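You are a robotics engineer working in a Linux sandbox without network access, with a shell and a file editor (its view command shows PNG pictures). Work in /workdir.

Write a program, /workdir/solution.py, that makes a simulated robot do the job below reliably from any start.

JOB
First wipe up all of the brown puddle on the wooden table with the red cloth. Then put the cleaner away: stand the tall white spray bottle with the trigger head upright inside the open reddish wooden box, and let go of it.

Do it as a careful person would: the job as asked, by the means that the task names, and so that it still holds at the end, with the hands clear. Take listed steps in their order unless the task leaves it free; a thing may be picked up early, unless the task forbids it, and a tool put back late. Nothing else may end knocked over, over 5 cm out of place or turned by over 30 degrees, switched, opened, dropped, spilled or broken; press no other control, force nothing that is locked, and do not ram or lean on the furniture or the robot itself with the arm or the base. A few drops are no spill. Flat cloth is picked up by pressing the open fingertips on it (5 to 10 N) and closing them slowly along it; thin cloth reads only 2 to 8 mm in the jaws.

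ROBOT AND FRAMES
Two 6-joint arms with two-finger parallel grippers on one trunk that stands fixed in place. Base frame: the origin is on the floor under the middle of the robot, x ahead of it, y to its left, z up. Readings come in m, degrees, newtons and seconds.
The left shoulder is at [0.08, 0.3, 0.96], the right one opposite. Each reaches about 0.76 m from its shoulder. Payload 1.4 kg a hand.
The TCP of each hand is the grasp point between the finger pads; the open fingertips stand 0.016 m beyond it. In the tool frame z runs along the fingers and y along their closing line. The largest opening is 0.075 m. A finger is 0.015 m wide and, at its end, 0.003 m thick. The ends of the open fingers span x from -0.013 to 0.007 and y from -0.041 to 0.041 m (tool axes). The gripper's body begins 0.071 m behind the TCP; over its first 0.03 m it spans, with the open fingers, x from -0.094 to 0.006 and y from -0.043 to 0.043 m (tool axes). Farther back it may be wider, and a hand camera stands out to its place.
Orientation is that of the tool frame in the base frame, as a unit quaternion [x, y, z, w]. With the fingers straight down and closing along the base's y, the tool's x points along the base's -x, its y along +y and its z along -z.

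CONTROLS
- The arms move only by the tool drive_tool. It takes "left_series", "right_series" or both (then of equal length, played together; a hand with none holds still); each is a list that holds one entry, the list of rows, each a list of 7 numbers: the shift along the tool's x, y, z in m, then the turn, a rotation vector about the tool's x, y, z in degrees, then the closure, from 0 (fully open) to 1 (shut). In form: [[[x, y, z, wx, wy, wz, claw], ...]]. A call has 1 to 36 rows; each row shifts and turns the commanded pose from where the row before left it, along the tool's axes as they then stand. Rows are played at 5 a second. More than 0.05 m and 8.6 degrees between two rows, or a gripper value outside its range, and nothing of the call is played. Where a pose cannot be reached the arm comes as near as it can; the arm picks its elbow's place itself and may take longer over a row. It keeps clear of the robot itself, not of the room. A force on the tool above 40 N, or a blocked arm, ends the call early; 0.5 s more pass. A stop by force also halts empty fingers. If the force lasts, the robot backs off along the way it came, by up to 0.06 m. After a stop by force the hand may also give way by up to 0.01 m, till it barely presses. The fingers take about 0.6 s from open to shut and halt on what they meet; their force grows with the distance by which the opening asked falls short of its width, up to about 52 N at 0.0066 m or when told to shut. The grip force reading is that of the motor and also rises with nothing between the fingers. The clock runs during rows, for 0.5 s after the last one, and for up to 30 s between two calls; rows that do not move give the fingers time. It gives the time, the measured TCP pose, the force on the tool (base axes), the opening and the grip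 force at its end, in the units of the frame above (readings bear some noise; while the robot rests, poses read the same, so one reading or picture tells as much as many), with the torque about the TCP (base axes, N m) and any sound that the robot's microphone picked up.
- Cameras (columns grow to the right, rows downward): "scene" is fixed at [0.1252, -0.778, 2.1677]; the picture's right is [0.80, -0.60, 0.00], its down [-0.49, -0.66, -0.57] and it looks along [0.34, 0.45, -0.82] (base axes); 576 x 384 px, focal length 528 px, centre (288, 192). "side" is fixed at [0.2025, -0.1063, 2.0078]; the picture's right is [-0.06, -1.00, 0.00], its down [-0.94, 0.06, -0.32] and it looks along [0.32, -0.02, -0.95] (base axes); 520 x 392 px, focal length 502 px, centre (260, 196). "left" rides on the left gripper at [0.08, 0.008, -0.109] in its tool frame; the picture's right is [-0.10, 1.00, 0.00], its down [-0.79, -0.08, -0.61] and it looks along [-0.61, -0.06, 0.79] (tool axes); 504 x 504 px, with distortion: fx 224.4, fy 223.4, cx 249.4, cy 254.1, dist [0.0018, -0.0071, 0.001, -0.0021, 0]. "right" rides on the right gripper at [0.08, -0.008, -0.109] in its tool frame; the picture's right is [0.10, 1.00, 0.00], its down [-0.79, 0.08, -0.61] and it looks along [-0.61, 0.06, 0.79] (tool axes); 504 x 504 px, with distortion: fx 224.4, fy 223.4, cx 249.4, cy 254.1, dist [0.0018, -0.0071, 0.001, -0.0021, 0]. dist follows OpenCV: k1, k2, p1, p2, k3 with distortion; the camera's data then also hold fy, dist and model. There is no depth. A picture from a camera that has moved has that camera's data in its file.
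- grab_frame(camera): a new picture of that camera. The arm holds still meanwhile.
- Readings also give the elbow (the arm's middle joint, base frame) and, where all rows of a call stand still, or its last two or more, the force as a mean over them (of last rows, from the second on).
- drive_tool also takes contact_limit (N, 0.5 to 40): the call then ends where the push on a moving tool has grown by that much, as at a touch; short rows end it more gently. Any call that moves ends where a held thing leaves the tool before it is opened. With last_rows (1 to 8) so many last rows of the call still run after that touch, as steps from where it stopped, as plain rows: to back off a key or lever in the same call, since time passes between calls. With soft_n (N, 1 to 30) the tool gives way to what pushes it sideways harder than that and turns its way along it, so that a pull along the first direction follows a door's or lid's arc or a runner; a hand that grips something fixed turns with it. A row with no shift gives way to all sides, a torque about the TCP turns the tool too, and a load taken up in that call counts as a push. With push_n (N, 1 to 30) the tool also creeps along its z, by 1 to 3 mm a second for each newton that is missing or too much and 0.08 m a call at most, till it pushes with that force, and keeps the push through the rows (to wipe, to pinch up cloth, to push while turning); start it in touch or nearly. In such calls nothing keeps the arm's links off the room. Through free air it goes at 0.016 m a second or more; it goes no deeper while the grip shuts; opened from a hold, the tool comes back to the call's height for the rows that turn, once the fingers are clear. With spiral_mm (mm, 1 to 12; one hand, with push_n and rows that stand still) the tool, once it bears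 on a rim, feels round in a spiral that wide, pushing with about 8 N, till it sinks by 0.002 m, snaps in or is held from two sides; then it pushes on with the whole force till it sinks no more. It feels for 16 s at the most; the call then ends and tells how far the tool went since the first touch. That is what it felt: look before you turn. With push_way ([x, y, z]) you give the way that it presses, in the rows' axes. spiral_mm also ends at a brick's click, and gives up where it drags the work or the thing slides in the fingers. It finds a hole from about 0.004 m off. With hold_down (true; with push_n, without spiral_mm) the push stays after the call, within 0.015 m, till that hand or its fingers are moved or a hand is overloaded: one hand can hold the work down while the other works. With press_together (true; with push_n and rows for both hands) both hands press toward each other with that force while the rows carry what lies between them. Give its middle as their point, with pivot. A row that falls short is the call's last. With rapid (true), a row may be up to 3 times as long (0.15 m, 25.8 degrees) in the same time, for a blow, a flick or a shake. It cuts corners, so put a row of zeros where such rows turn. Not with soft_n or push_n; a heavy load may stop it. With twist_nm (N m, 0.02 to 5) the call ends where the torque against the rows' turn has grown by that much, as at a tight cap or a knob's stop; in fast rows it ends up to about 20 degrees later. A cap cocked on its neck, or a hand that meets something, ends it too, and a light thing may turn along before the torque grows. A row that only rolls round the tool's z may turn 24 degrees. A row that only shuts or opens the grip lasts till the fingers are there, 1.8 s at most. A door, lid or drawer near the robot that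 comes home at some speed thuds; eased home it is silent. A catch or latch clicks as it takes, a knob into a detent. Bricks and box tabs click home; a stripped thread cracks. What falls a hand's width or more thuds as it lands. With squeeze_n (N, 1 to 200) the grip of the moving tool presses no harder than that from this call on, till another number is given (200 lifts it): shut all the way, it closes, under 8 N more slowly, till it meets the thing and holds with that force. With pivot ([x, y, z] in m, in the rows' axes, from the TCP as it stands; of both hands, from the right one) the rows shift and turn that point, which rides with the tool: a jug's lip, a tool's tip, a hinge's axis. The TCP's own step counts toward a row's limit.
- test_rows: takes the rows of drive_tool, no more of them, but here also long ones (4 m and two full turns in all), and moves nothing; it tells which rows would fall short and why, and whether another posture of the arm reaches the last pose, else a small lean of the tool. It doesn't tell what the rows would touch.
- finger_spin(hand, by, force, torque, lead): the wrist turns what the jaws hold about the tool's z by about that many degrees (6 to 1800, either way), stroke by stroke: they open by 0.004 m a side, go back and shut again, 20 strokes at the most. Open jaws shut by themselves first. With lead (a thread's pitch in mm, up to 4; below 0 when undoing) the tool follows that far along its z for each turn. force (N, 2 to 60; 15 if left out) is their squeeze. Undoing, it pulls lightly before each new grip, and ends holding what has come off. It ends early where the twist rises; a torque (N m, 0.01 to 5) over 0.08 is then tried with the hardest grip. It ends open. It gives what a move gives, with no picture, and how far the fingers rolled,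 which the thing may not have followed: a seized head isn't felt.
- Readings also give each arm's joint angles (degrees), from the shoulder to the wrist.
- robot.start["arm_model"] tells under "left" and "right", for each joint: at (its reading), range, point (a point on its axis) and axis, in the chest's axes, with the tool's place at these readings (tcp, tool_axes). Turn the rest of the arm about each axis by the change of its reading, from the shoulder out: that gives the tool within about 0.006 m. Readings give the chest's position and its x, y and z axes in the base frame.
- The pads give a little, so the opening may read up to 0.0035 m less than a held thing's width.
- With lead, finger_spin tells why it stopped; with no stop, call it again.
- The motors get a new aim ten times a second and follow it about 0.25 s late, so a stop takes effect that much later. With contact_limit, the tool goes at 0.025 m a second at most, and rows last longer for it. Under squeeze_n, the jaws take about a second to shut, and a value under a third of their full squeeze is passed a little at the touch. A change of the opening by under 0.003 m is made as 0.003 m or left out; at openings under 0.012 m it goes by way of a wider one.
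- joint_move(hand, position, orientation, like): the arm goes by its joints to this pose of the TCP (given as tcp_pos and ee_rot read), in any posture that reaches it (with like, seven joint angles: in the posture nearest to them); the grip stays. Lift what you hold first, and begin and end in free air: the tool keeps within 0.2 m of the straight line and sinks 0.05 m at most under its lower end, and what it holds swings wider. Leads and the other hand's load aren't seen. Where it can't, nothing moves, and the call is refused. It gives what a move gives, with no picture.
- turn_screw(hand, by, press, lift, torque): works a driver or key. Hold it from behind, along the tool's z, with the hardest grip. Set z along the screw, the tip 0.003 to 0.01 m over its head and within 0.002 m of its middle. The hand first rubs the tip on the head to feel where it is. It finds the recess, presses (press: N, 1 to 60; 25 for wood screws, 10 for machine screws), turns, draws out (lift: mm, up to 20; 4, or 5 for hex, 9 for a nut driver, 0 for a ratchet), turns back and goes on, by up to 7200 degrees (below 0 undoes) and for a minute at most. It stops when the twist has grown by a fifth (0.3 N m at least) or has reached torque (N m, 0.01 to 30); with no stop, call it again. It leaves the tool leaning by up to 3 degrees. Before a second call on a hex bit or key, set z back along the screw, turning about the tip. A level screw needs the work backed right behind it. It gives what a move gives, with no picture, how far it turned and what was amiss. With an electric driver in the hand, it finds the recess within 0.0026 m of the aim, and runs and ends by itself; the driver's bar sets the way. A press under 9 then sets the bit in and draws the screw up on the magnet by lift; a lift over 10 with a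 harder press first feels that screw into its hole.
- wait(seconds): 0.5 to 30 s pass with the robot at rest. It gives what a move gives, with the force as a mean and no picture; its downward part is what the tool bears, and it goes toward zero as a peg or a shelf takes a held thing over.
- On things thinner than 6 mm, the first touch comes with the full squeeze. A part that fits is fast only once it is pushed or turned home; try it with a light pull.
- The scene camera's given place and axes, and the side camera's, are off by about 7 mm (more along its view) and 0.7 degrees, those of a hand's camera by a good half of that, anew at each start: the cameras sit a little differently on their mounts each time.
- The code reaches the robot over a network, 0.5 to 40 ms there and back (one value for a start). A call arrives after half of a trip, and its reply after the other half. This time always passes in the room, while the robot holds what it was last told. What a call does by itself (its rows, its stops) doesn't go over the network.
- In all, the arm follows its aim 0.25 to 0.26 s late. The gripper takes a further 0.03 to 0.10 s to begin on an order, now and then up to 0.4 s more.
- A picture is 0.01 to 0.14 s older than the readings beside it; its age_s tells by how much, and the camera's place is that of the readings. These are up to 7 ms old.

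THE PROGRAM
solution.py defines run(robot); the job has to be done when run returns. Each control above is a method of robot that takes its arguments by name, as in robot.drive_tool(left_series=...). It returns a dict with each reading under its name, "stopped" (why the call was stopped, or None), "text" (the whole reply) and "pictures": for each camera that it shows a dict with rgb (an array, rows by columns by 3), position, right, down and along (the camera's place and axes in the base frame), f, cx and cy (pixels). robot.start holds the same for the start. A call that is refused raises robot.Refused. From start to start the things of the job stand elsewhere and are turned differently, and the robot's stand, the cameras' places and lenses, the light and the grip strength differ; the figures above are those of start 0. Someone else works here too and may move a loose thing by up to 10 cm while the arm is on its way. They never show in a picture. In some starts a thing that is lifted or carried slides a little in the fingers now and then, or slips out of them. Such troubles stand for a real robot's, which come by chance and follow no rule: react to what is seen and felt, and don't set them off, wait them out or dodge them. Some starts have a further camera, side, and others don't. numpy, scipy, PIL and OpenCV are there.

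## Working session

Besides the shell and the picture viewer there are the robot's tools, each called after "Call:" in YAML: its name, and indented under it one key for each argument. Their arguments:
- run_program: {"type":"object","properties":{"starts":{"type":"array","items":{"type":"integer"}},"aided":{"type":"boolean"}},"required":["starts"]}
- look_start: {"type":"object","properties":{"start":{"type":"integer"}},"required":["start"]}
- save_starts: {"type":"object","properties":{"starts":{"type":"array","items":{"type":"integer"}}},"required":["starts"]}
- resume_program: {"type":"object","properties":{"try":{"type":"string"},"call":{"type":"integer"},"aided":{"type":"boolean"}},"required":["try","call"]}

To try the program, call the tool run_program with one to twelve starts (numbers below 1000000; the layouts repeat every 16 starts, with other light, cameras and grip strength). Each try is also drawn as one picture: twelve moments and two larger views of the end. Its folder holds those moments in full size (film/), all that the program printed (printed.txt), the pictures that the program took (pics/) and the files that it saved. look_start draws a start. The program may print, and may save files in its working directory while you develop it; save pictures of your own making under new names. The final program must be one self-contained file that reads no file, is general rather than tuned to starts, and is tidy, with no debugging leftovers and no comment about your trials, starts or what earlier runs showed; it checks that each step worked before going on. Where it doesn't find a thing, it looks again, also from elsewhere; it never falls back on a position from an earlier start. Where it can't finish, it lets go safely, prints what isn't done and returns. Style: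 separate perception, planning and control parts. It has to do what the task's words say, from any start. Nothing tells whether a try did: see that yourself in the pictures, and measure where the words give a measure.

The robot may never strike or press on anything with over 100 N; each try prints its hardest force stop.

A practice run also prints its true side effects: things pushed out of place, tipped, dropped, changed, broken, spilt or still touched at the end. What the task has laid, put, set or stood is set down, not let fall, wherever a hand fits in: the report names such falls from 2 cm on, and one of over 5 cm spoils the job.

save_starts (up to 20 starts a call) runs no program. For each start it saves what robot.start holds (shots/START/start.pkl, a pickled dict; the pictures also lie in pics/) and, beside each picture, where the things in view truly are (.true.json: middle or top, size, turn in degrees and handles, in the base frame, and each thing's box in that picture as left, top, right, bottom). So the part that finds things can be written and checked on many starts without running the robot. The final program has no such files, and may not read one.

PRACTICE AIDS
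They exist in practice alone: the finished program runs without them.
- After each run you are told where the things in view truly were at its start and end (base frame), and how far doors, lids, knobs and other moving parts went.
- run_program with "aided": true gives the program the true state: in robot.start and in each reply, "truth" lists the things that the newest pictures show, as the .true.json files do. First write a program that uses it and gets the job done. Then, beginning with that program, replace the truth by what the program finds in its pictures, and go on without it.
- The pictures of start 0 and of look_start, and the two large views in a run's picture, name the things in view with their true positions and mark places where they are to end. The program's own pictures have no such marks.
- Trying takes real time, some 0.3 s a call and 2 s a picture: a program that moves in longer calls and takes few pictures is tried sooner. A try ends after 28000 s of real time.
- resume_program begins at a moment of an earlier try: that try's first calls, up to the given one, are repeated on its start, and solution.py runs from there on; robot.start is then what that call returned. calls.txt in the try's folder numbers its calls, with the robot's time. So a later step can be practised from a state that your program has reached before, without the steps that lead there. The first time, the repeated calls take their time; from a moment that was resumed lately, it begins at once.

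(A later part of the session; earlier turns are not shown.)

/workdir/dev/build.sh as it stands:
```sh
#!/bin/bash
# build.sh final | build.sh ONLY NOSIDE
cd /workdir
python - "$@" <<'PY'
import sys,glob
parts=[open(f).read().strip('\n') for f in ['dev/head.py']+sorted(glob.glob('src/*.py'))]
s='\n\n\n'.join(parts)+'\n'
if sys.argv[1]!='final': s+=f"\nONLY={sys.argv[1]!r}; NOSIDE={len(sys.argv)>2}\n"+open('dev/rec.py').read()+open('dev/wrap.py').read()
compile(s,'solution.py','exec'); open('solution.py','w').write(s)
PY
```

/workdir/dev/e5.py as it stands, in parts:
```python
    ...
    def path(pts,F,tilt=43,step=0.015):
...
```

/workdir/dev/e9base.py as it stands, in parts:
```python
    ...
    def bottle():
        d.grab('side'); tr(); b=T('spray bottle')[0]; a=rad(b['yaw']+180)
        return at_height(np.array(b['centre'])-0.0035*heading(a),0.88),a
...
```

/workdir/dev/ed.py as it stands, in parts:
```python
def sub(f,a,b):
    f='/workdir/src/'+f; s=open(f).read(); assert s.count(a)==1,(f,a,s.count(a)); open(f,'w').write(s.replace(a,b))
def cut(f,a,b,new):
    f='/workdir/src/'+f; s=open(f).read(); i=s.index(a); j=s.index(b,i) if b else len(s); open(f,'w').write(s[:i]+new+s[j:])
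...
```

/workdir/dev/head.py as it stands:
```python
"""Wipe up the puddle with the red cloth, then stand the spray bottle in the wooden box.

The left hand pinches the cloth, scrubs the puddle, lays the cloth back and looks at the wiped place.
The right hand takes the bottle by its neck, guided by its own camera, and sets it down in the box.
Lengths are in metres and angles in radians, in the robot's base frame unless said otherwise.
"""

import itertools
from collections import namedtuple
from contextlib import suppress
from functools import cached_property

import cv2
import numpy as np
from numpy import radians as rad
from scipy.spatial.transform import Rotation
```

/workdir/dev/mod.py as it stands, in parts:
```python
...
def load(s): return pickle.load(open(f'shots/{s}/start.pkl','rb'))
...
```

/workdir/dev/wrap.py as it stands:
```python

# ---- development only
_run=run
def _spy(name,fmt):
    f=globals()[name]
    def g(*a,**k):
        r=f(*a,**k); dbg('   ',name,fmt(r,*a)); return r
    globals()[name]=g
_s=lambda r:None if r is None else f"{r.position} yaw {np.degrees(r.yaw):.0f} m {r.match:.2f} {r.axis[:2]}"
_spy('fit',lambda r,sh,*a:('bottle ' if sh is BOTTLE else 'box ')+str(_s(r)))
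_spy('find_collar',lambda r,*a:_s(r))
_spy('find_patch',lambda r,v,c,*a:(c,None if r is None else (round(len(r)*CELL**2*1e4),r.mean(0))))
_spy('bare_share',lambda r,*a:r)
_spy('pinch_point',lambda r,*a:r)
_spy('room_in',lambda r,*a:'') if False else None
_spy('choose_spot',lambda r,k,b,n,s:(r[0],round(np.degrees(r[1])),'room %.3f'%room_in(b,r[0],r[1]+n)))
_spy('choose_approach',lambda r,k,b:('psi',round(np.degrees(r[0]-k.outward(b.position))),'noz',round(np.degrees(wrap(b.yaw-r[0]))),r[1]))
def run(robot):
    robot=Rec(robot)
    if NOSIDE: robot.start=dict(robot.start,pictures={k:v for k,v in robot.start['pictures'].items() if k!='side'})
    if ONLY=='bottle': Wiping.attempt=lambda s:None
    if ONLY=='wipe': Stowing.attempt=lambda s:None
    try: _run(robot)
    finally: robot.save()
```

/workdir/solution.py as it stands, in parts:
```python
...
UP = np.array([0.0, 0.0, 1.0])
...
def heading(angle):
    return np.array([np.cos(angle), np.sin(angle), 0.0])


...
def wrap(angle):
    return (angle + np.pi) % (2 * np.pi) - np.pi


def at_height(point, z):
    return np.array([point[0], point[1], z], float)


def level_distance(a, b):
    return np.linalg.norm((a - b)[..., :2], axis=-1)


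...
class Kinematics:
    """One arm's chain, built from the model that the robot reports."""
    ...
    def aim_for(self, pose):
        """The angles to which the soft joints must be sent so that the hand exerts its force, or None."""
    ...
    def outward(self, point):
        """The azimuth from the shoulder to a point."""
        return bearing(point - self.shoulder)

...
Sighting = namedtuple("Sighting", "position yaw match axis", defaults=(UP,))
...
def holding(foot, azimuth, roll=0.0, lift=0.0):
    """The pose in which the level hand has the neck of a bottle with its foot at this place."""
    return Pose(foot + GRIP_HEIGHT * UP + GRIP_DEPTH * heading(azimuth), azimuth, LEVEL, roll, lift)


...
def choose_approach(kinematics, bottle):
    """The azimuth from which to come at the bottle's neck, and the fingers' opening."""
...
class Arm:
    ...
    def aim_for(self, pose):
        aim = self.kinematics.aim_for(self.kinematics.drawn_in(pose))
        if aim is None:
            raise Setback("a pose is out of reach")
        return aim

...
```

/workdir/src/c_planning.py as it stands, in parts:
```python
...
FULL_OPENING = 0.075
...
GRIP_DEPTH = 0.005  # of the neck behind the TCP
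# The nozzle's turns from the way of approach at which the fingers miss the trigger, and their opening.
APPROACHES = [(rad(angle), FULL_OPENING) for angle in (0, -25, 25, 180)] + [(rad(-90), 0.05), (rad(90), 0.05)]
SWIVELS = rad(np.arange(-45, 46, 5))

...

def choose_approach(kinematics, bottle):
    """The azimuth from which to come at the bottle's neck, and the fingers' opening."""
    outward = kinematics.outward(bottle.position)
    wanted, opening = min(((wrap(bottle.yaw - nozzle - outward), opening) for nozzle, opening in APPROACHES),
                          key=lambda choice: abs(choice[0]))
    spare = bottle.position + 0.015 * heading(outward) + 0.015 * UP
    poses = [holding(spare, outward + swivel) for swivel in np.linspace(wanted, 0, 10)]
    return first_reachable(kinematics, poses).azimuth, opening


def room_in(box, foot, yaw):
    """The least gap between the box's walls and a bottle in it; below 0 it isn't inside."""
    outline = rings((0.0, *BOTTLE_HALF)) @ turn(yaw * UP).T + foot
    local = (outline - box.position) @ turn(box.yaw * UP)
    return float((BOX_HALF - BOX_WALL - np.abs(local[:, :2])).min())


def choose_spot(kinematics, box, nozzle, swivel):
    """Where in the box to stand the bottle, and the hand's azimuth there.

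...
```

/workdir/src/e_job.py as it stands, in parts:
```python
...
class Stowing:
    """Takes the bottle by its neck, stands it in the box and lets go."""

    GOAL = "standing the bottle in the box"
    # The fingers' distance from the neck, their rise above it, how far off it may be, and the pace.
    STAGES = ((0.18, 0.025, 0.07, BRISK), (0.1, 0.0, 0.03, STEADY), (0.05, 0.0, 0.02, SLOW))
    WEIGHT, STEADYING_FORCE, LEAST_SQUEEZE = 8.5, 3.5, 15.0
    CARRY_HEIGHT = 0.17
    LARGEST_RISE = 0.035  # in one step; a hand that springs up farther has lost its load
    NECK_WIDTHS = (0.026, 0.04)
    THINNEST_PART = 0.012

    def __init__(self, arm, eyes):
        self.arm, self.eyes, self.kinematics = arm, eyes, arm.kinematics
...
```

```bash
cd /workdir; dev/build.sh final; cat > dev/tappr.py <<'E'
import pickle,json,glob,sys
sys.path.insert(0,'/workdir')
from solution import *
for s in list(range(16)):
    st=pickle.load(open(f'shots/{s}/start.pkl','rb'))
    T=json.load(open(glob.glob(f'shots/{s}/pics/*scene*.true.json')[0]))['things']
    b=[t for t in T if t['name']=='spray bottle'][0]; x=[t for t in T if t['name']=='cherry box'][0]
    yaw=rad(b['yaw']+180); p=at_height(np.array(b['centre'])-0.0035*heading(yaw),0.88)
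    line=f"{s:2d} b {p[:2].round(2)} box {np.round(x['centre'][:2],2)} {x['yaw']:5.0f}"
    for side in ('right','left'):
        k=Kinematics(st,side); o=k.outward(p); r=level_distance(p,k.shoulder)
        sw=wrap(2*(yaw-o))/2
        def ok(sw):
            az=o+sw
            poses=[holding(p+0.015*heading(o)+0.015*UP,az)]+[holding(p-d*heading(az)+h*UP,az) for d,h in ((0.18,.025),(0.1,0),(0.05,0))]+[holding(p+0.17*UP,az,0,8.5),holding(p,az,0,8.5)]
            return [k.aim_for(q) is not None for q in poses]
        lim=[a for a in range(-90,91,2) if all(ok(rad(a)))]
        line+=f" | {side[0]} r {r:.2f} need {np.degrees(sw):4.0f} noz {abs(np.degrees(wrap(yaw-o-sw))):3.0f} lim {min(lim,default=None)},{max(lim,default=None)} rbox {level_distance(np.array(x['centre']),k.shoulder):.2f}"
    print(line)
E
python dev/tappr.py
```

```text
 0 b [ 0.53 -0.08] box [ 0.6  -0.45]   -89 | r r 0.52 need  -51 noz 180 lim -44,44 rbox 0.56 | l r 0.61 need   13 noz 180 lim -36,36 rbox 0.93
 1 b [0.67 0.03] box [ 0.75 -0.25]   168 | r r 0.70 need   -3 noz 180 lim None,None rbox 0.69 | l r 0.67 need   49 noz 180 lim None,None rbox 0.88
 2 b [ 0.56 -0.22] box [ 0.71 -0.52]    40 | r r 0.50 need  -75 noz   0 lim -42,42 rbox 0.69 | l r 0.72 need  -19 noz   0 lim None,None rbox 1.05
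 3 b [0.62 0.06] box [ 0.75 -0.26]   172 | r r 0.67 need   12 noz 180 lim None,None rbox 0.69 | l r 0.61 need   67 noz 180 lim -32,32 rbox 0.89
 4 b [ 0.65 -0.16] box [ 0.68 -0.53]   -54 | r r 0.60 need   61 noz 180 lim -38,38 rbox 0.66 | l r 0.75 need  -68 noz   0 lim None,None rbox 1.04
 5 b [ 0.56 -0.12] box [ 0.72 -0.39]  -103 | r r 0.53 need  -63 noz 180 lim -46,46 rbox 0.66 | l r 0.65 need   -3 noz 180 lim None,None rbox 0.95
 6 b [ 0.7  -0.17] box [ 0.62 -0.4 ]   -27 | r r 0.65 need    9 noz 180 lim None,None rbox 0.57 | l r 0.79 need   57 noz 180 lim None,None rbox 0.90
 7 b [ 0.63 -0.15] box [ 0.73 -0.37]   106 | r r 0.59 need   -8 noz 180 lim -44,44 rbox 0.67 | l r 0.73 need   45 noz 180 lim None,None rbox 0.95
 8 b [ 0.75 -0.22] box [ 0.75 -0.46]   127 | r r 0.70 need  -50 noz   0 lim None,None rbox 0.71 | l r 0.87 need   -7 noz   0 lim None,None rbox 1.02
 9 b [ 0.53 -0.16] box [ 0.67 -0.41]    -4 | r r 0.49 need   39 noz   0 lim -40,40 rbox 0.62 | l r 0.66 need  -79 noz 180 lim None,None rbox 0.94
10 b [ 0.53 -0.1 ] box [ 0.75 -0.4 ]    68 | r r 0.51 need  -34 noz   0 lim -44,44 rbox 0.70 | l r 0.62 need   29 noz   0 lim -30,30 rbox 0.98
11 b [ 0.64 -0.12] box [ 0.61 -0.44]    29 | r r 0.61 need  -68 noz 180 lim -36,36 rbox 0.57 | l r 0.71 need  -15 noz 180 lim None,None rbox 0.92
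12 b [ 0.65 -0.18] box [ 0.69 -0.44]    28 | r r 0.60 need   37 noz 180 lim -38,38 rbox 0.65 | l r 0.76 need   87 noz 180 lim None,None rbox 0.97
13 b [ 0.72 -0.21] box [ 0.74 -0.47]     4 | r r 0.66 need  -16 noz   0 lim None,None rbox 0.70 | l r 0.83 need   30 noz   0 lim None,None rbox 1.03
14 b [ 0.58 -0.11] box [ 0.56 -0.46]     4 | r r 0.55 need  -38 noz 180 lim -48,48 rbox 0.52 | l r 0.66 need   21 noz 180 lim None,None rbox 0.91
15 b [ 0.62 -0.26] box [ 0.68 -0.51]  -101 | r r 0.57 need   72 noz 180 lim -48,48 rbox 0.65 | l r 0.79 need  -59 noz   0 lim None,None rbox 1.02
```

```bash
cd /workdir; cat > dev/tappr.py <<'E'
import pickle,json,glob,sys
sys.path.insert(0,'/workdir')
from solution import *
for s in list(range(16)):
    st=pickle.load(open(f'shots/{s}/start.pkl','rb'))
    T=json.load(open(glob.glob(f'shots/{s}/pics/*scene*.true.json')[0]))['things']
    b=[t for t in T if t['name']=='spray bottle'][0]; x=[t for t in T if t['name']=='cherry box'][0]
    yaw=rad(b['yaw']+180); p=at_height(np.array(b['centre'])-0.0035*heading(yaw),0.88)
    line=f"{s:2d}"
    for side in ('right',):
        k=Kinematics(st,side); o=k.outward(p); r=level_distance(p,k.shoulder)
        sw=wrap(2*(yaw-o))/2
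        def ok(sw):
            az=o+sw
            poses=[holding(p+0.015*heading(o)+0.015*UP,az)]+[holding(p-d*heading(az)+h*UP,az) for d,h in ((0.18,.025),(0.1,0),(0.05,0))]+[holding(p+0.17*UP,az,0,8.5),holding(p,az,0,8.5)]
            return [k.aim_for(q) is not None for q in poses]
        A=np.arange(0,91,2); M=np.array([ok(rad(a)) for a in A])
        az,op=choose_approach(k,Sighting(p,yaw,1))
        line+=f" r {r:.2f} need {np.degrees(sw):4.0f} noz {abs(np.degrees(wrap(yaw-o-sw))):3.0f} lims {[int(max(A[M[:,i]],default=-1)) for i in range(6)]} now sw {np.degrees(az-o):.0f} noz {np.degrees(wrap(yaw-az)):.0f}"
    print(line)
print(np.degrees(k.low),np.degrees(k.high)); print(k.points,k.axes)
E
python dev/tappr.py
```

```text
 0 r 0.52 need  -51 noz 180 lims [68, 44, 54, 62, 66, 66] now sw 39 noz 90
 1 r 0.70 need   -3 noz 180 lims [28, 54, 52, 48, -1, 38] now sw -3 noz -180
 2 r 0.50 need  -75 noz   0 lims [66, 42, 54, 60, 66, 66] now sw 15 noz -90
 3 r 0.67 need   12 noz 180 lims [42, 54, 58, 56, -1, 50] now sw 12 noz -180
 4 r 0.60 need   61 noz 180 lims [66, 50, 60, 64, 38, 70] now sw -29 noz -90
 5 r 0.53 need  -63 noz 180 lims [68, 46, 56, 62, 64, 68] now sw 27 noz 90
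 6 r 0.65 need    9 noz 180 lims [48, 54, 62, 60, -1, 54] now sw 9 noz -180
 7 r 0.59 need   -8 noz 180 lims [70, 50, 58, 64, 44, 70] now sw -8 noz -180
 8 r 0.70 need  -50 noz   0 lims [26, 54, 52, 48, -1, 36] now sw -25 noz -25
 9 r 0.49 need   39 noz   0 lims [66, 40, 52, 60, 66, 66] now sw 14 noz 25
10 r 0.51 need  -34 noz   0 lims [68, 44, 54, 60, 66, 66] now sw -9 noz -25
11 r 0.61 need  -68 noz 180 lims [66, 50, 60, 64, 36, 70] now sw 22 noz 90
12 r 0.60 need   37 noz 180 lims [68, 50, 60, 64, 38, 70] now sw 37 noz -180
13 r 0.66 need  -16 noz   0 lims [44, 54, 60, 58, -1, 52] now sw 9 noz -25
14 r 0.55 need  -38 noz 180 lims [68, 48, 56, 62, 58, 68] now sw -38 noz -180
15 r 0.57 need   72 noz 180 lims [68, 48, 58, 64, 52, 68] now sw -18 noz -90
[-146.  -86.   30.  -86.    4. -116.] [171. 116. 173.  86. 176. 116.]
[[ 0.0601 -0.3     0.919 ]
 [ 0.0801 -0.3001  0.9599]
 [ 0.1989 -0.3006  1.1956]
 [ 0.441  -0.3016  1.1248]
 [ 0.4809 -0.3018  1.051 ]
 [ 0.4415 -0.3019  1.0155]] [[ 0.          0.          1.        ]
 [ 0.00429996  0.99999076  0.        ]
 [ 0.00429996  0.99999076  0.        ]
 [ 0.00429996  0.99999076  0.        ]
 [-0.99997826  0.00429991 -0.00499989]
 [ 0.00499981 -0.00719972 -0.99996158]]
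```

```bash
cd /workdir; for d in runs/02[4-9]_* runs/03[0-6]_*; do [ -f $d/printed.txt ] || continue; if grep -q "standing the bottle" $d/printed.txt; then echo "$d :: $(grep choose_approach $d/dbg.txt 2>/dev/null| tr -s ' ' | tr '\n' ' ' | cut -c1-160) :: $(grep Setback $d/printed.txt | cut -c44-110 | tr '\n' '|' | cut -c1-200) :: $(tail -1 $d/printed.txt | cut -c1-30)"; fi; done; ls runs | cut -c1-3 | uniq -c | tr '\n' ' '
```

```text
runs/032_start32 ::  choose_approach ('psi', 38, 'noz', 90, 0.05)  choose_approach ('psi', 40, 'noz', 90, 0.05)  :: the bottle doesn't come to stand on the box's floor.| :: The job is done.
runs/032_start39 ::  choose_approach ('psi', -9, 'noz', -180, 0.075)  choose_approach ('psi', -9, 'noz', -180, 0.075)  :: the bottle doesn't come to stand on the box's floor.| :: The job is done.
runs/034_start56 ::  :: out of reach.|out of reach.|out of reach.|out of reach.|out of reach.|out of reach.|out of reach.|out of reach.| :: Not done: wiping up the puddle
runs/034_start57 ::  :: out of reach.|out of reach.|out of reach.|out of reach.|out of reach.|out of reach.|out of reach.|out of reach.| :: Not done: wiping up the puddle
runs/034_start58 ::  :: out of reach.|out of reach.|out of reach.|out of reach.|out of reach.|out of reach.|out of reach.|out of reach.| :: Not done: wiping up the puddle
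runs/034_start63 ::  :: out of reach.|out of reach.|out of reach.|out of reach.|out of reach.|out of reach.|out of reach.|out of reach.| :: Not done: wiping up the puddle
runs/034_start65 ::  :: out of reach.|out of reach.|out of reach.|out of reach.|out of reach.|out of reach.|out of reach.|out of reach.| :: Not done: wiping up the puddle
runs/035_start56 ::  choose_approach ('psi', 0, 'noz', -55, 0.075)  choose_approach ('psi', -6, 'noz', -27, 0.075)  :: stopped (right hand): the held thing left the tool; the commanded p| :: The job is done.
runs/035_start57 ::  choose_approach ('psi', -27, 'noz', 90, 0.05)  choose_approach ('psi', 0, 'noz', 93, 0.05)  choose_approach ('psi', 0, 'noz', 95, 0.05)  choose_approach ('psi' :: the bottle doesn't stand in the box.|the bottle is no longer where it was seen.|the bottle is no longer where it was seen.|the bottle is no longer where it was seen.|the bottle is no longer where it w :: Not done: standing the bottle 
runs/035_start58 ::  choose_approach ('psi', -13, 'noz', -25, 0.075)  choose_approach ('psi', 0, 'noz', -33, 0.075)  :: the bottle doesn't stand in the box.| :: The job is done.
runs/035_start65 ::  choose_approach ('psi', -4, 'noz', -180, 0.075)  choose_approach ('psi', 0, 'noz', 175, 0.075)  choose_approach ('psi', 1, 'noz', -180, 0.075)  choose_approach :: stopped (right hand): the held thing left the tool; the commanded p|the bottle's neck isn't in the fingers.|the bottle doesn't stand in the box.|the bottle doesn't come to stand on the box's floor.|th :: Not done: standing the bottle 
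runs/036_start56 ::  choose_approach ('psi', -22, 'noz', -25, 0.075)  choose_approach ('psi', 7, 'noz', -25, 0.075)  :: stopped (right hand): the held thing left the tool; the commanded p| :: The job is done.
runs/036_start61 ::  choose_approach ('psi', 11, 'noz', -25, 0.075)  choose_approach ('psi', 11, 'noz', -25, 0.075)  choose_approach ('psi', -24, 'noz', -102, 0.05)  choose_approac :: the bottle is no longer where it was seen.|the bottle's neck isn't firmly in the fingers.|the bottle is no longer where it was seen.|the bottle is no longer where it was seen.|the bottle is no longer  :: Not done: standing the bottle 
runs/036_start67 ::  choose_approach ('psi', 4, 'noz', -180, 0.075)  choose_approach ('psi', 4, 'noz', -180, 0.075)  :: the bottle is no longer where it was seen.| :: The job is done.
      1 002       1 003       1 004       1 005       1 006       1 007       4 008       3 009       3 010      12 014       4 015       4 016       1 017       1 018       1 019       8 020       1 021       1 022       1 023       1 024       1 025       1 026       1 027       8 028       1 029       1 030       1 031      12 032      12 033       5 034       4 035      12 036      10 037 
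```

```bash
cd /workdir; python - <<'E'
exec(open('dev/ed.py').read())
cut(L,"# The nozzle's turns from the way","SWIVELS =",'''FIRST_STANDOFF = 0.18  # of the fingers from the neck, for the first close look
# The nozzle's turns from the way of approach at which the fingers miss the trigger, their opening, and a
# handicap: a bottle that slips stays upright more surely when its head is in line with the fingers.
APPROACHES = [(rad(0), FULL_OPENING, 0.0), (rad(180), FULL_OPENING, 0.0),
              (rad(-90), 0.05, rad(8)), (rad(90), 0.05, rad(8))]
''')
cut(L,"def choose_approach","def room_in",'''def choose_approach(kinematics, bottle):
    """The azimuth from which to come at the bottle's neck, and the fingers' opening."""
    outward = kinematics.outward(bottle.position)

    def in_reach(azimuth):
        farthest = bottle.position + 0.015 * heading(outward) + 0.015 * UP
        nearest = bottle.position - (FIRST_STANDOFF + 0.02) * heading(azimuth)
        return all(kinematics.aim_for(holding(foot, azimuth)) is not None for foot in (farthest, nearest))

    choices = []
    for nozzle, opening, handicap in APPROACHES:
        wanted = wrap(bottle.yaw - nozzle - outward)
        swivels = np.linspace(np.clip(wanted, SWIVELS[0], SWIVELS[-1]), 0, 20)
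        swivel = next((swivel for swivel in swivels if in_reach(outward + swivel)), 0.0)
        choices.append((abs(wanted - swivel) + handicap, outward + swivel, opening))
    return min(choices)[1:]


''')
sub(J,"STAGES = ((0.18, 0.025","STAGES = ((FIRST_STANDOFF, 0.025")
E
cat dev/ed.py; dev/build.sh final; python dev/tappr.py; sed -n '/^LEVEL/,/^def between/p' src/c_planning.py
```

```text
def sub(f,a,b):
    f='/workdir/src/'+f; s=open(f).read(); assert s.count(a)==1,(f,a,s.count(a)); open(f,'w').write(s.replace(a,b))
def cut(f,a,b,new):
    f='/workdir/src/'+f; s=open(f).read(); i=s.index(a); j=s.index(b,i) if b else len(s); open(f,'w').write(s[:i]+new+s[j:])
G,P,L,C,J='a_geometry.py','b_perception.py','c_planning.py','d_control.py','e_job.py'
 0 r 0.52 need  -51 noz 180 lims [68, 44, 54, 62, 66, 66] now sw 39 noz 90
 1 r 0.70 need   -3 noz 180 lims [28, 54, 52, 48, -1, 38] now sw -3 noz -180
 2 r 0.50 need  -75 noz   0 lims [66, 42, 54, 60, 66, 66] now sw 15 noz -90
 3 r 0.67 need   12 noz 180 lims [42, 54, 58, 56, -1, 50] now sw 12 noz -180
 4 r 0.60 need   61 noz 180 lims [66, 50, 60, 64, 38, 70] now sw -29 noz -90
 5 r 0.53 need  -63 noz 180 lims [68, 46, 56, 62, 64, 68] now sw 27 noz 90
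 6 r 0.65 need    9 noz 180 lims [48, 54, 62, 60, -1, 54] now sw 9 noz -180
 7 r 0.59 need   -8 noz 180 lims [70, 50, 58, 64, 44, 70] now sw -8 noz -180
 8 r 0.70 need  -50 noz   0 lims [26, 54, 52, 48, -1, 36] now sw 27 noz -78
 9 r 0.49 need   39 noz   0 lims [66, 40, 52, 60, 66, 66] now sw 37 noz 2
10 r 0.51 need  -34 noz   0 lims [68, 44, 54, 60, 66, 66] now sw -34 noz 0
11 r 0.61 need  -68 noz 180 lims [66, 50, 60, 64, 36, 70] now sw 22 noz 90
12 r 0.60 need   37 noz 180 lims [68, 50, 60, 64, 38, 70] now sw 37 noz -180
13 r 0.66 need  -16 noz   0 lims [44, 54, 60, 58, -1, 52] now sw -16 noz 0
14 r 0.55 need  -38 noz 180 lims [68, 48, 56, 62, 58, 68] now sw -38 noz -180
15 r 0.57 need   72 noz 180 lims [68, 48, 58, 64, 52, 68] now sw -18 noz -90
[-146.  -86.   30.  -86.    4. -116.] [171. 116. 173.  86. 176. 116.]
[[ 0.0601 -0.3     0.919 ]
 [ 0.0801 -0.3001  0.9599]
 [ 0.1989 -0.3006  1.1956]
 [ 0.441  -0.3016  1.1248]
 [ 0.4809 -0.3018  1.051 ]
 [ 0.4415 -0.3019  1.0155]] [[ 0.          0.          1.        ]
 [ 0.00429996  0.99999076  0.        ]
 [ 0.00429996  0.99999076  0.        ]
 [ 0.00429996  0.99999076  0.        ]
 [-0.99997826  0.00429991 -0.00499989]
 [ 0.00499981 -0.00719972 -0.99996158]]
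LEVEL = rad(90)
GRIP_HEIGHT = 0.191  # of the TCP above the bottle's foot, at its neck
GRIP_DEPTH = 0.005  # of the neck behind the TCP
FIRST_STANDOFF = 0.18  # of the fingers from the neck, for the first close look
# The nozzle's turns from the way of approach at which the fingers miss the trigger, their opening, and a
# handicap: a bottle that slips stays upright more surely when its head is in line with the fingers.
APPROACHES = [(rad(0), FULL_OPENING, 0.0), (rad(180), FULL_OPENING, 0.0),
              (rad(-90), 0.05, rad(8)), (rad(90), 0.05, rad(8))]
SWIVELS = rad(np.arange(-45, 46, 5))


def between(poses, pace):
```

```bash
cd /workdir; dev/build.sh all
```

```text
(no output)
```

Call:
run_program:
  starts: [72,88,56,24,73,89,74,90,77,93,61,67]
  aided: true

```text
start 72: the program ran to its end; ended at 169 s after 90 calls; force stops 0; side effects: none; picture: runs/038_start72/film.png
truly, at the start (base frame, m): solvent cloth middle [0.683, 0.058, 0.881], its own corners [[0.573, 0.129, 0.881], [0.574, -0.01, 0.881], [0.79, -0.008, 0.881], [0.789, 0.13, 0.881]], 100% lying open; spray bottle middle [0.757, -0.224, 1.015], turned 136.0 degrees; cherry box middle [0.747, -0.459, 0.915], turned 127.0 degrees; spray bottle trigger middle [0.783, -0.249, 1.105], turned to -0.0 degrees (shut 0.0, open 20.0)
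truly, at the end (base frame, m): solvent cloth middle [0.649, 0.065, 0.888], its own corners [[0.579, 0.047, 0.889], [0.613, 0.043, 0.881], [0.738, 0.092, 0.881], [0.639, 0.166, 0.881]], 49% lying open; spray bottle middle [0.734, -0.46, 1.025], turned 50.0 degrees; cherry box middle [0.747, -0.459, 0.915], turned 127.0 degrees
truly, parts that move: spray bottle trigger turns from 0 (shut) to 20 (open) degrees: -0 at the start, -0 to -0 on the way, -0 at the end; inflator pressure dial turns from 0 (shut) to 180 (open) degrees: 0 at the start, 0 to 0 on the way, 0 at the end
The job is done.

start 88: the program ran to its end; ended at 168 s after 90 calls; force stops 0; side effects: none; picture: runs/038_start88/film.png
truly, at the start (base frame, m): solvent cloth middle [0.683, 0.058, 0.881], its own corners [[0.573, 0.129, 0.881], [0.574, -0.01, 0.881], [0.79, -0.008, 0.881], [0.789, 0.13, 0.881]], 100% lying open; spray bottle middle [0.757, -0.224, 1.015], turned 136.0 degrees; cherry box middle [0.747, -0.459, 0.915], turned 127.0 degrees; spray bottle trigger middle [0.783, -0.249, 1.105], turned to -0.0 degrees (shut 0.0, open 20.0)
truly, at the end (base frame, m): solvent cloth middle [0.637, 0.064, 0.889], its own corners [[0.578, 0.027, 0.881], [0.615, 0.036, 0.881], [0.715, 0.098, 0.881], [0.601, 0.146, 0.881]], 43% lying open; spray bottle middle [0.74, -0.458, 1.025], turned 60.0 degrees; cherry box middle [0.747, -0.459, 0.915], turned 127.0 degrees
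truly, parts that move: spray bottle trigger turns from 0 (shut) to 20 (open) degrees: -0 at the start, -0 to -0 on the way, -0 at the end; inflator pressure dial turns from 0 (shut) to 180 (open) degrees: 0 at the start, 0 to 0 on the way, 0 at the end
The job is done.

start 56: the program ran to its end; ended at 176 s after 90 calls; force stops 0; side effects: none; picture: runs/038_start56/film.png
truly, at the start (base frame, m): solvent cloth middle [0.683, 0.058, 0.881], its own corners [[0.573, 0.129, 0.881], [0.574, -0.01, 0.881], [0.79, -0.008, 0.881], [0.789, 0.13, 0.881]], 100% lying open; spray bottle middle [0.757, -0.224, 1.015], turned 136.0 degrees; cherry box middle [0.747, -0.459, 0.915], turned 127.0 degrees; spray bottle trigger middle [0.783, -0.249, 1.105], turned to -0.0 degrees (shut 0.0, open 20.0)
truly, at the end (base frame, m): solvent cloth middle [0.642, 0.074, 0.889], its own corners [[0.579, 0.035, 0.888], [0.62, 0.052, 0.881], [0.72, 0.1, 0.881], [0.621, 0.167, 0.881]], 46% lying open; spray bottle middle [0.74, -0.456, 1.025], turned 62.0 degrees; cherry box middle [0.747, -0.459, 0.915], turned 127.0 degrees
truly, parts that move: spray bottle trigger turns from 0 (shut) to 20 (open) degrees: -0 at the start, -0 to -0 on the way, -0 at the end; inflator pressure dial turns from 0 (shut) to 180 (open) degrees: 0 at the start, 0 to 0 on the way, 0 at the end
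The job is done.

start 24: the program ran to its end; ended at 167 s after 88 calls; force stops 0; side effects: none; picture: runs/038_start24/film.png
truly, at the start (base frame, m): solvent cloth middle [0.683, 0.058, 0.881], its own corners [[0.573, 0.129, 0.881], [0.574, -0.01, 0.881], [0.79, -0.008, 0.881], [0.789, 0.13, 0.881]], 100% lying open; spray bottle middle [0.757, -0.224, 1.015], turned 136.0 degrees; cherry box middle [0.747, -0.459, 0.915], turned 127.0 degrees; spray bottle trigger middle [0.783, -0.249, 1.105], turned to -0.0 degrees (shut 0.0, open 20.0)
truly, at the end (base frame, m): solvent cloth middle [0.647, 0.073, 0.888], its own corners [[0.598, 0.035, 0.889], [0.618, 0.063, 0.881], [0.72, 0.127, 0.881], [0.638, 0.163, 0.881]], 42% lying open; spray bottle middle [0.736, -0.465, 1.025], turned 63.0 degrees; cherry box middle [0.747, -0.459, 0.915], turned 127.0 degrees
truly, parts that move: spray bottle trigger turns from 0 (shut) to 20 (open) degrees: -0 at the start, -0 to -0 on the way, -0 at the end; inflator pressure dial turns from 0 (shut) to 180 (open) degrees: 0 at the start, 0 to 0 on the way, 0 at the end
The job is done.

start 73: the program ran to its end; ended at 208 s after 115 calls; force stops 0; side effects: none; picture: runs/038_start73/film.png
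truly, at the start (base frame, m): solvent cloth middle [0.683, 0.058, 0.881], its own corners [[0.573, 0.129, 0.881], [0.574, -0.01, 0.881], [0.79, -0.008, 0.881], [0.789, 0.13, 0.881]], 100% lying open; spray bottle middle [0.527, -0.159, 1.015], turned -124.0 degrees; cherry box middle [0.669, -0.413, 0.915], turned -4.0 degrees; spray bottle trigger middle [0.548, -0.129, 1.105], turned to -0.0 degrees (shut 0.0, open 20.0)
truly, at the end (base frame, m): solvent cloth middle [0.64, 0.085, 0.888], its own corners [[0.58, 0.056, 0.881], [0.614, 0.033, 0.881], [0.645, 0.159, 0.888], [0.676, 0.17, 0.886]], 34% lying open; spray bottle middle [0.66, -0.415, 1.025], turned -149.0 degrees; cherry box middle [0.669, -0.413, 0.915], turned -4.0 degrees; spray bottle trigger middle [0.691, -0.396, 1.115], turned to -0.0 degrees (shut 0.0, open 20.0)
truly, parts that move: spray bottle trigger turns from 0 (shut) to 20 (open) degrees: -0 at the start, -0 to -0 on the way, -0 at the end; inflator pressure dial turns from 0 (shut) to 180 (open) degrees: 0 at the start, 0 to 0 on the way, 0 at the end
Setback in standing the bottle in the box: the bottle's neck isn't firmly in the fingers.
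The job is done.

start 89: the program ran to its end; ended at 172 s after 86 calls; force stops 0; side effects: none; picture: runs/038_start89/film.png
truly, at the start (base frame, m): solvent cloth middle [0.683, 0.058, 0.881], its own corners [[0.573, 0.129, 0.881], [0.574, -0.01, 0.881], [0.79, -0.008, 0.881], [0.789, 0.13, 0.881]], 100% lying open; spray bottle middle [0.527, -0.159, 1.015], turned -124.0 degrees; cherry box middle [0.669, -0.413, 0.915], turned -4.0 degrees; spray bottle trigger middle [0.548, -0.129, 1.105], turned to -0.0 degrees (shut 0.0, open 20.0)
truly, at the end (base frame, m): solvent cloth middle [0.657, 0.075, 0.886], its own corners [[0.598, 0.067, 0.881], [0.63, 0.068, 0.881], [0.752, 0.084, 0.881], [0.671, 0.182, 0.881]], 57% lying open; spray bottle middle [0.671, -0.409, 1.025], turned -145.0 degrees; cherry box middle [0.669, -0.413, 0.915], turned -4.0 degrees; spray bottle trigger middle [0.701, -0.388, 1.115], turned to -0.0 degrees (shut 0.0, open 20.0)
truly, parts that move: spray bottle trigger turns from 0 (shut) to 20 (open) degrees: -0 at the start, -0 to -0 on the way, -0 at the end; inflator pressure dial turns from 0 (shut) to 180 (open) degrees: 0 at the start, 0 to 0 on the way, 0 at the end
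The job is done.

start 74: the program ran to its end; ended at 209 s after 115 calls; force stops 0; side effects: none; picture: runs/038_start74/film.png
truly, at the start (base frame, m): solvent cloth middle [0.683, 0.058, 0.881], its own corners [[0.573, 0.129, 0.881], [0.574, -0.01, 0.881], [0.79, -0.008, 0.881], [0.789, 0.13, 0.881]], 100% lying open; spray bottle middle [0.535, -0.099, 1.015], turned 169.0 degrees; cherry box middle [0.749, -0.402, 0.915], turned 68.0 degrees; spray bottle trigger middle [0.571, -0.107, 1.105], turned to -0.0 degrees (shut 0.0, open 20.0)
truly, at the end (base frame, m): solvent cloth middle [0.645, 0.073, 0.889], its own corners [[0.597, 0.068, 0.889], [0.628, 0.025, 0.881], [0.715, 0.133, 0.881], [0.622, 0.156, 0.881]], 44% lying open; spray bottle middle [0.757, -0.389, 1.025], turned 144.0 degrees; cherry box middle [0.749, -0.402, 0.915], turned 68.0 degrees
truly, parts that move: spray bottle trigger turns from 0 (shut) to 20 (open) degrees: -0 at the start, -0 to -0 on the way, -0 at the end; inflator pressure dial turns from 0 (shut) to 180 (open) degrees: 0 at the start, 0 to 0 on the way, 0 at the end; inflator switch turns from 0 (shut) to 50 (open) degrees: -0 at the start, -0 to -0 on the way, -0 at the end
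Setback in standing the bottle in the box: the bottle's neck isn't firmly in the fingers.
The job is done.

start 90: the program ran to its end; ended at 168 s after 89 calls; force stops 0; side effects: none; picture: runs/038_start90/film.png
truly, at the start (base frame, m): solvent cloth middle [0.683, 0.058, 0.881], its own corners [[0.573, 0.129, 0.881], [0.574, -0.01, 0.881], [0.79, -0.008, 0.881], [0.789, 0.13, 0.881]], 100% lying open; spray bottle middle [0.535, -0.099, 1.015], turned 169.0 degrees; cherry box middle [0.749, -0.402, 0.915], turned 68.0 degrees; spray bottle trigger middle [0.571, -0.107, 1.105], turned to -0.0 degrees (shut 0.0, open 20.0)
truly, at the end (base frame, m): solvent cloth middle [0.646, 0.062, 0.888], its own corners [[0.58, 0.067, 0.884], [0.63, 0.104, 0.881], [0.612, 0.032, 0.881], [0.731, 0.079, 0.882]], 27% lying open; spray bottle middle [0.755, -0.398, 1.025], turned 144.0 degrees; cherry box middle [0.749, -0.402, 0.915], turned 68.0 degrees
truly, parts that move: spray bottle trigger turns from 0 (shut) to 20 (open) degrees: -0 at the start, -0 to -0 on the way, -0 at the end; inflator pressure dial turns from 0 (shut) to 180 (open) degrees: 0 at the start, 0 to 0 on the way, 0 at the end
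The job is done.

start 77: the program ran to its end; ended at 164 s after 85 calls; force stops 0; side effects: none; picture: runs/038_start77/film.png
truly, at the start (base frame, m): solvent cloth middle [0.683, 0.058, 0.881], its own corners [[0.573, 0.129, 0.881], [0.574, -0.01, 0.881], [0.79, -0.008, 0.881], [0.789, 0.13, 0.881]], 100% lying open; spray bottle middle [0.721, -0.207, 1.015], turned 172.0 degrees; cherry box middle [0.738, -0.47, 0.915], turned 4.0 degrees; spray bottle trigger middle [0.758, -0.212, 1.105], turned to -0.0 degrees (shut 0.0, open 20.0)
truly, at the end (base frame, m): solvent cloth middle [0.633, 0.081, 0.888], its own corners [[0.616, 0.061, 0.881], [0.614, -0.027, 0.881], [0.663, 0.172, 0.89], [0.617, 0.167, 0.882]], 40% lying open; spray bottle middle [0.722, -0.463, 1.025], turned 147.0 degrees; cherry box middle [0.738, -0.47, 0.915], turned 4.0 degrees
truly, parts that move: spray bottle trigger turns from 0 (shut) to 20 (open) degrees: -0 at the start, -0 to -0 on the way, -0 at the end; inflator pressure dial turns from 0 (shut) to 180 (open) degrees: 0 at the start, 0 to 0 on the way, 0 at the end; inflator switch turns from 0 (shut) to 50 (open) degrees: -0 at the start, -0 to -0 on the way, -0 at the end
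The job is done.

start 93: the program ran to its end; ended at 167 s after 85 calls; force stops 0; side effects: none; picture: runs/038_start93/film.png
truly, at the start (base frame, m): solvent cloth middle [0.683, 0.058, 0.881], its own corners [[0.573, 0.129, 0.881], [0.574, -0.01, 0.881], [0.79, -0.008, 0.881], [0.789, 0.13, 0.881]], 100% lying open; spray bottle middle [0.721, -0.207, 1.015], turned 172.0 degrees; cherry box middle [0.738, -0.47, 0.915], turned 4.0 degrees; spray bottle trigger middle [0.758, -0.212, 1.105], turned to -0.0 degrees (shut 0.0, open 20.0)
truly, at the end (base frame, m): solvent cloth middle [0.655, 0.091, 0.886], its own corners [[0.577, 0.062, 0.884], [0.614, 0.079, 0.881], [0.761, 0.132, 0.881], [0.636, 0.191, 0.881]], 58% lying open; spray bottle middle [0.729, -0.476, 1.025], turned 131.0 degrees; cherry box middle [0.738, -0.47, 0.915], turned 4.0 degrees
truly, parts that move: spray bottle trigger turns from 0 (shut) to 20 (open) degrees: -0 at the start, -0 to -0 on the way, -0 at the end; inflator pressure dial turns from 0 (shut) to 180 (open) degrees: 0 at the start, 0 to 0 on the way, 0 at the end; inflator switch turns from 0 (shut) to 50 (open) degrees: -0 at the start, -0 to -0 on the way, -0 at the end
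The job is done.

start 61: the program ran to its end; ended at 170 s after 85 calls; force stops 0; side effects: none; picture: runs/038_start61/film.png
truly, at the start (base frame, m): solvent cloth middle [0.683, 0.058, 0.881], its own corners [[0.573, 0.129, 0.881], [0.574, -0.01, 0.881], [0.79, -0.008, 0.881], [0.789, 0.13, 0.881]], 100% lying open; spray bottle middle [0.721, -0.207, 1.015], turned 172.0 degrees; cherry box middle [0.738, -0.47, 0.915], turned 4.0 degrees; spray bottle trigger middle [0.758, -0.212, 1.105], turned to -0.0 degrees (shut 0.0, open 20.0)
truly, at the end (base frame, m): solvent cloth middle [0.657, 0.086, 0.886], its own corners [[0.595, 0.036, 0.881], [0.625, 0.082, 0.881], [0.763, 0.123, 0.881], [0.64, 0.186, 0.881]], 55% lying open; spray bottle middle [0.732, -0.477, 1.025], turned 132.0 degrees; cherry box middle [0.738, -0.47, 0.915], turned 4.0 degrees
truly, parts that move: spray bottle trigger turns from 0 (shut) to 20 (open) degrees: -0 at the start, -0 to -0 on the way, -0 at the end; inflator pressure dial turns from 0 (shut) to 180 (open) degrees: 0 at the start, 0 to 0 on the way, 0 at the end
The job is done.

start 67: the program ran to its end; ended at 164 s after 89 calls; force stops 0; side effects: none; picture: runs/038_start67/film.png
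truly, at the start (base frame, m): solvent cloth middle [0.683, 0.258, 0.881], its own corners [[0.573, 0.329, 0.881], [0.574, 0.19, 0.881], [0.79, 0.192, 0.881], [0.789, 0.33, 0.881]], 100% lying open; spray bottle middle [0.622, 0.054, 1.015], turned 44.0 degrees; cherry box middle [0.751, -0.255, 0.915], turned 172.0 degrees; spray bottle trigger middle [0.596, 0.029, 1.105], turned to -0.0 degrees (shut 0.0, open 20.0)
truly, at the end (base frame, m): solvent cloth middle [0.682, 0.242, 0.888], its own corners [[0.612, 0.273, 0.881], [0.632, 0.271, 0.881], [0.733, 0.202, 0.881], [0.755, 0.31, 0.882]], 45% lying open; spray bottle middle [0.744, -0.262, 1.025], turned 16.0 degrees; cherry box middle [0.751, -0.255, 0.915], turned 172.0 degrees; spray bottle trigger middle [0.709, -0.272, 1.115], turned to -0.0 degrees (shut 0.0, open 20.0)
truly, parts that move: spray bottle trigger turns from 0 (shut) to 20 (open) degrees: -0 at the start, -0 to -0 on the way, -0 at the end; inflator pressure dial turns from 0 (shut) to 180 (open) degrees: 0 at the start, 0 to 0 on the way, 0 at the end
The job is done.
```

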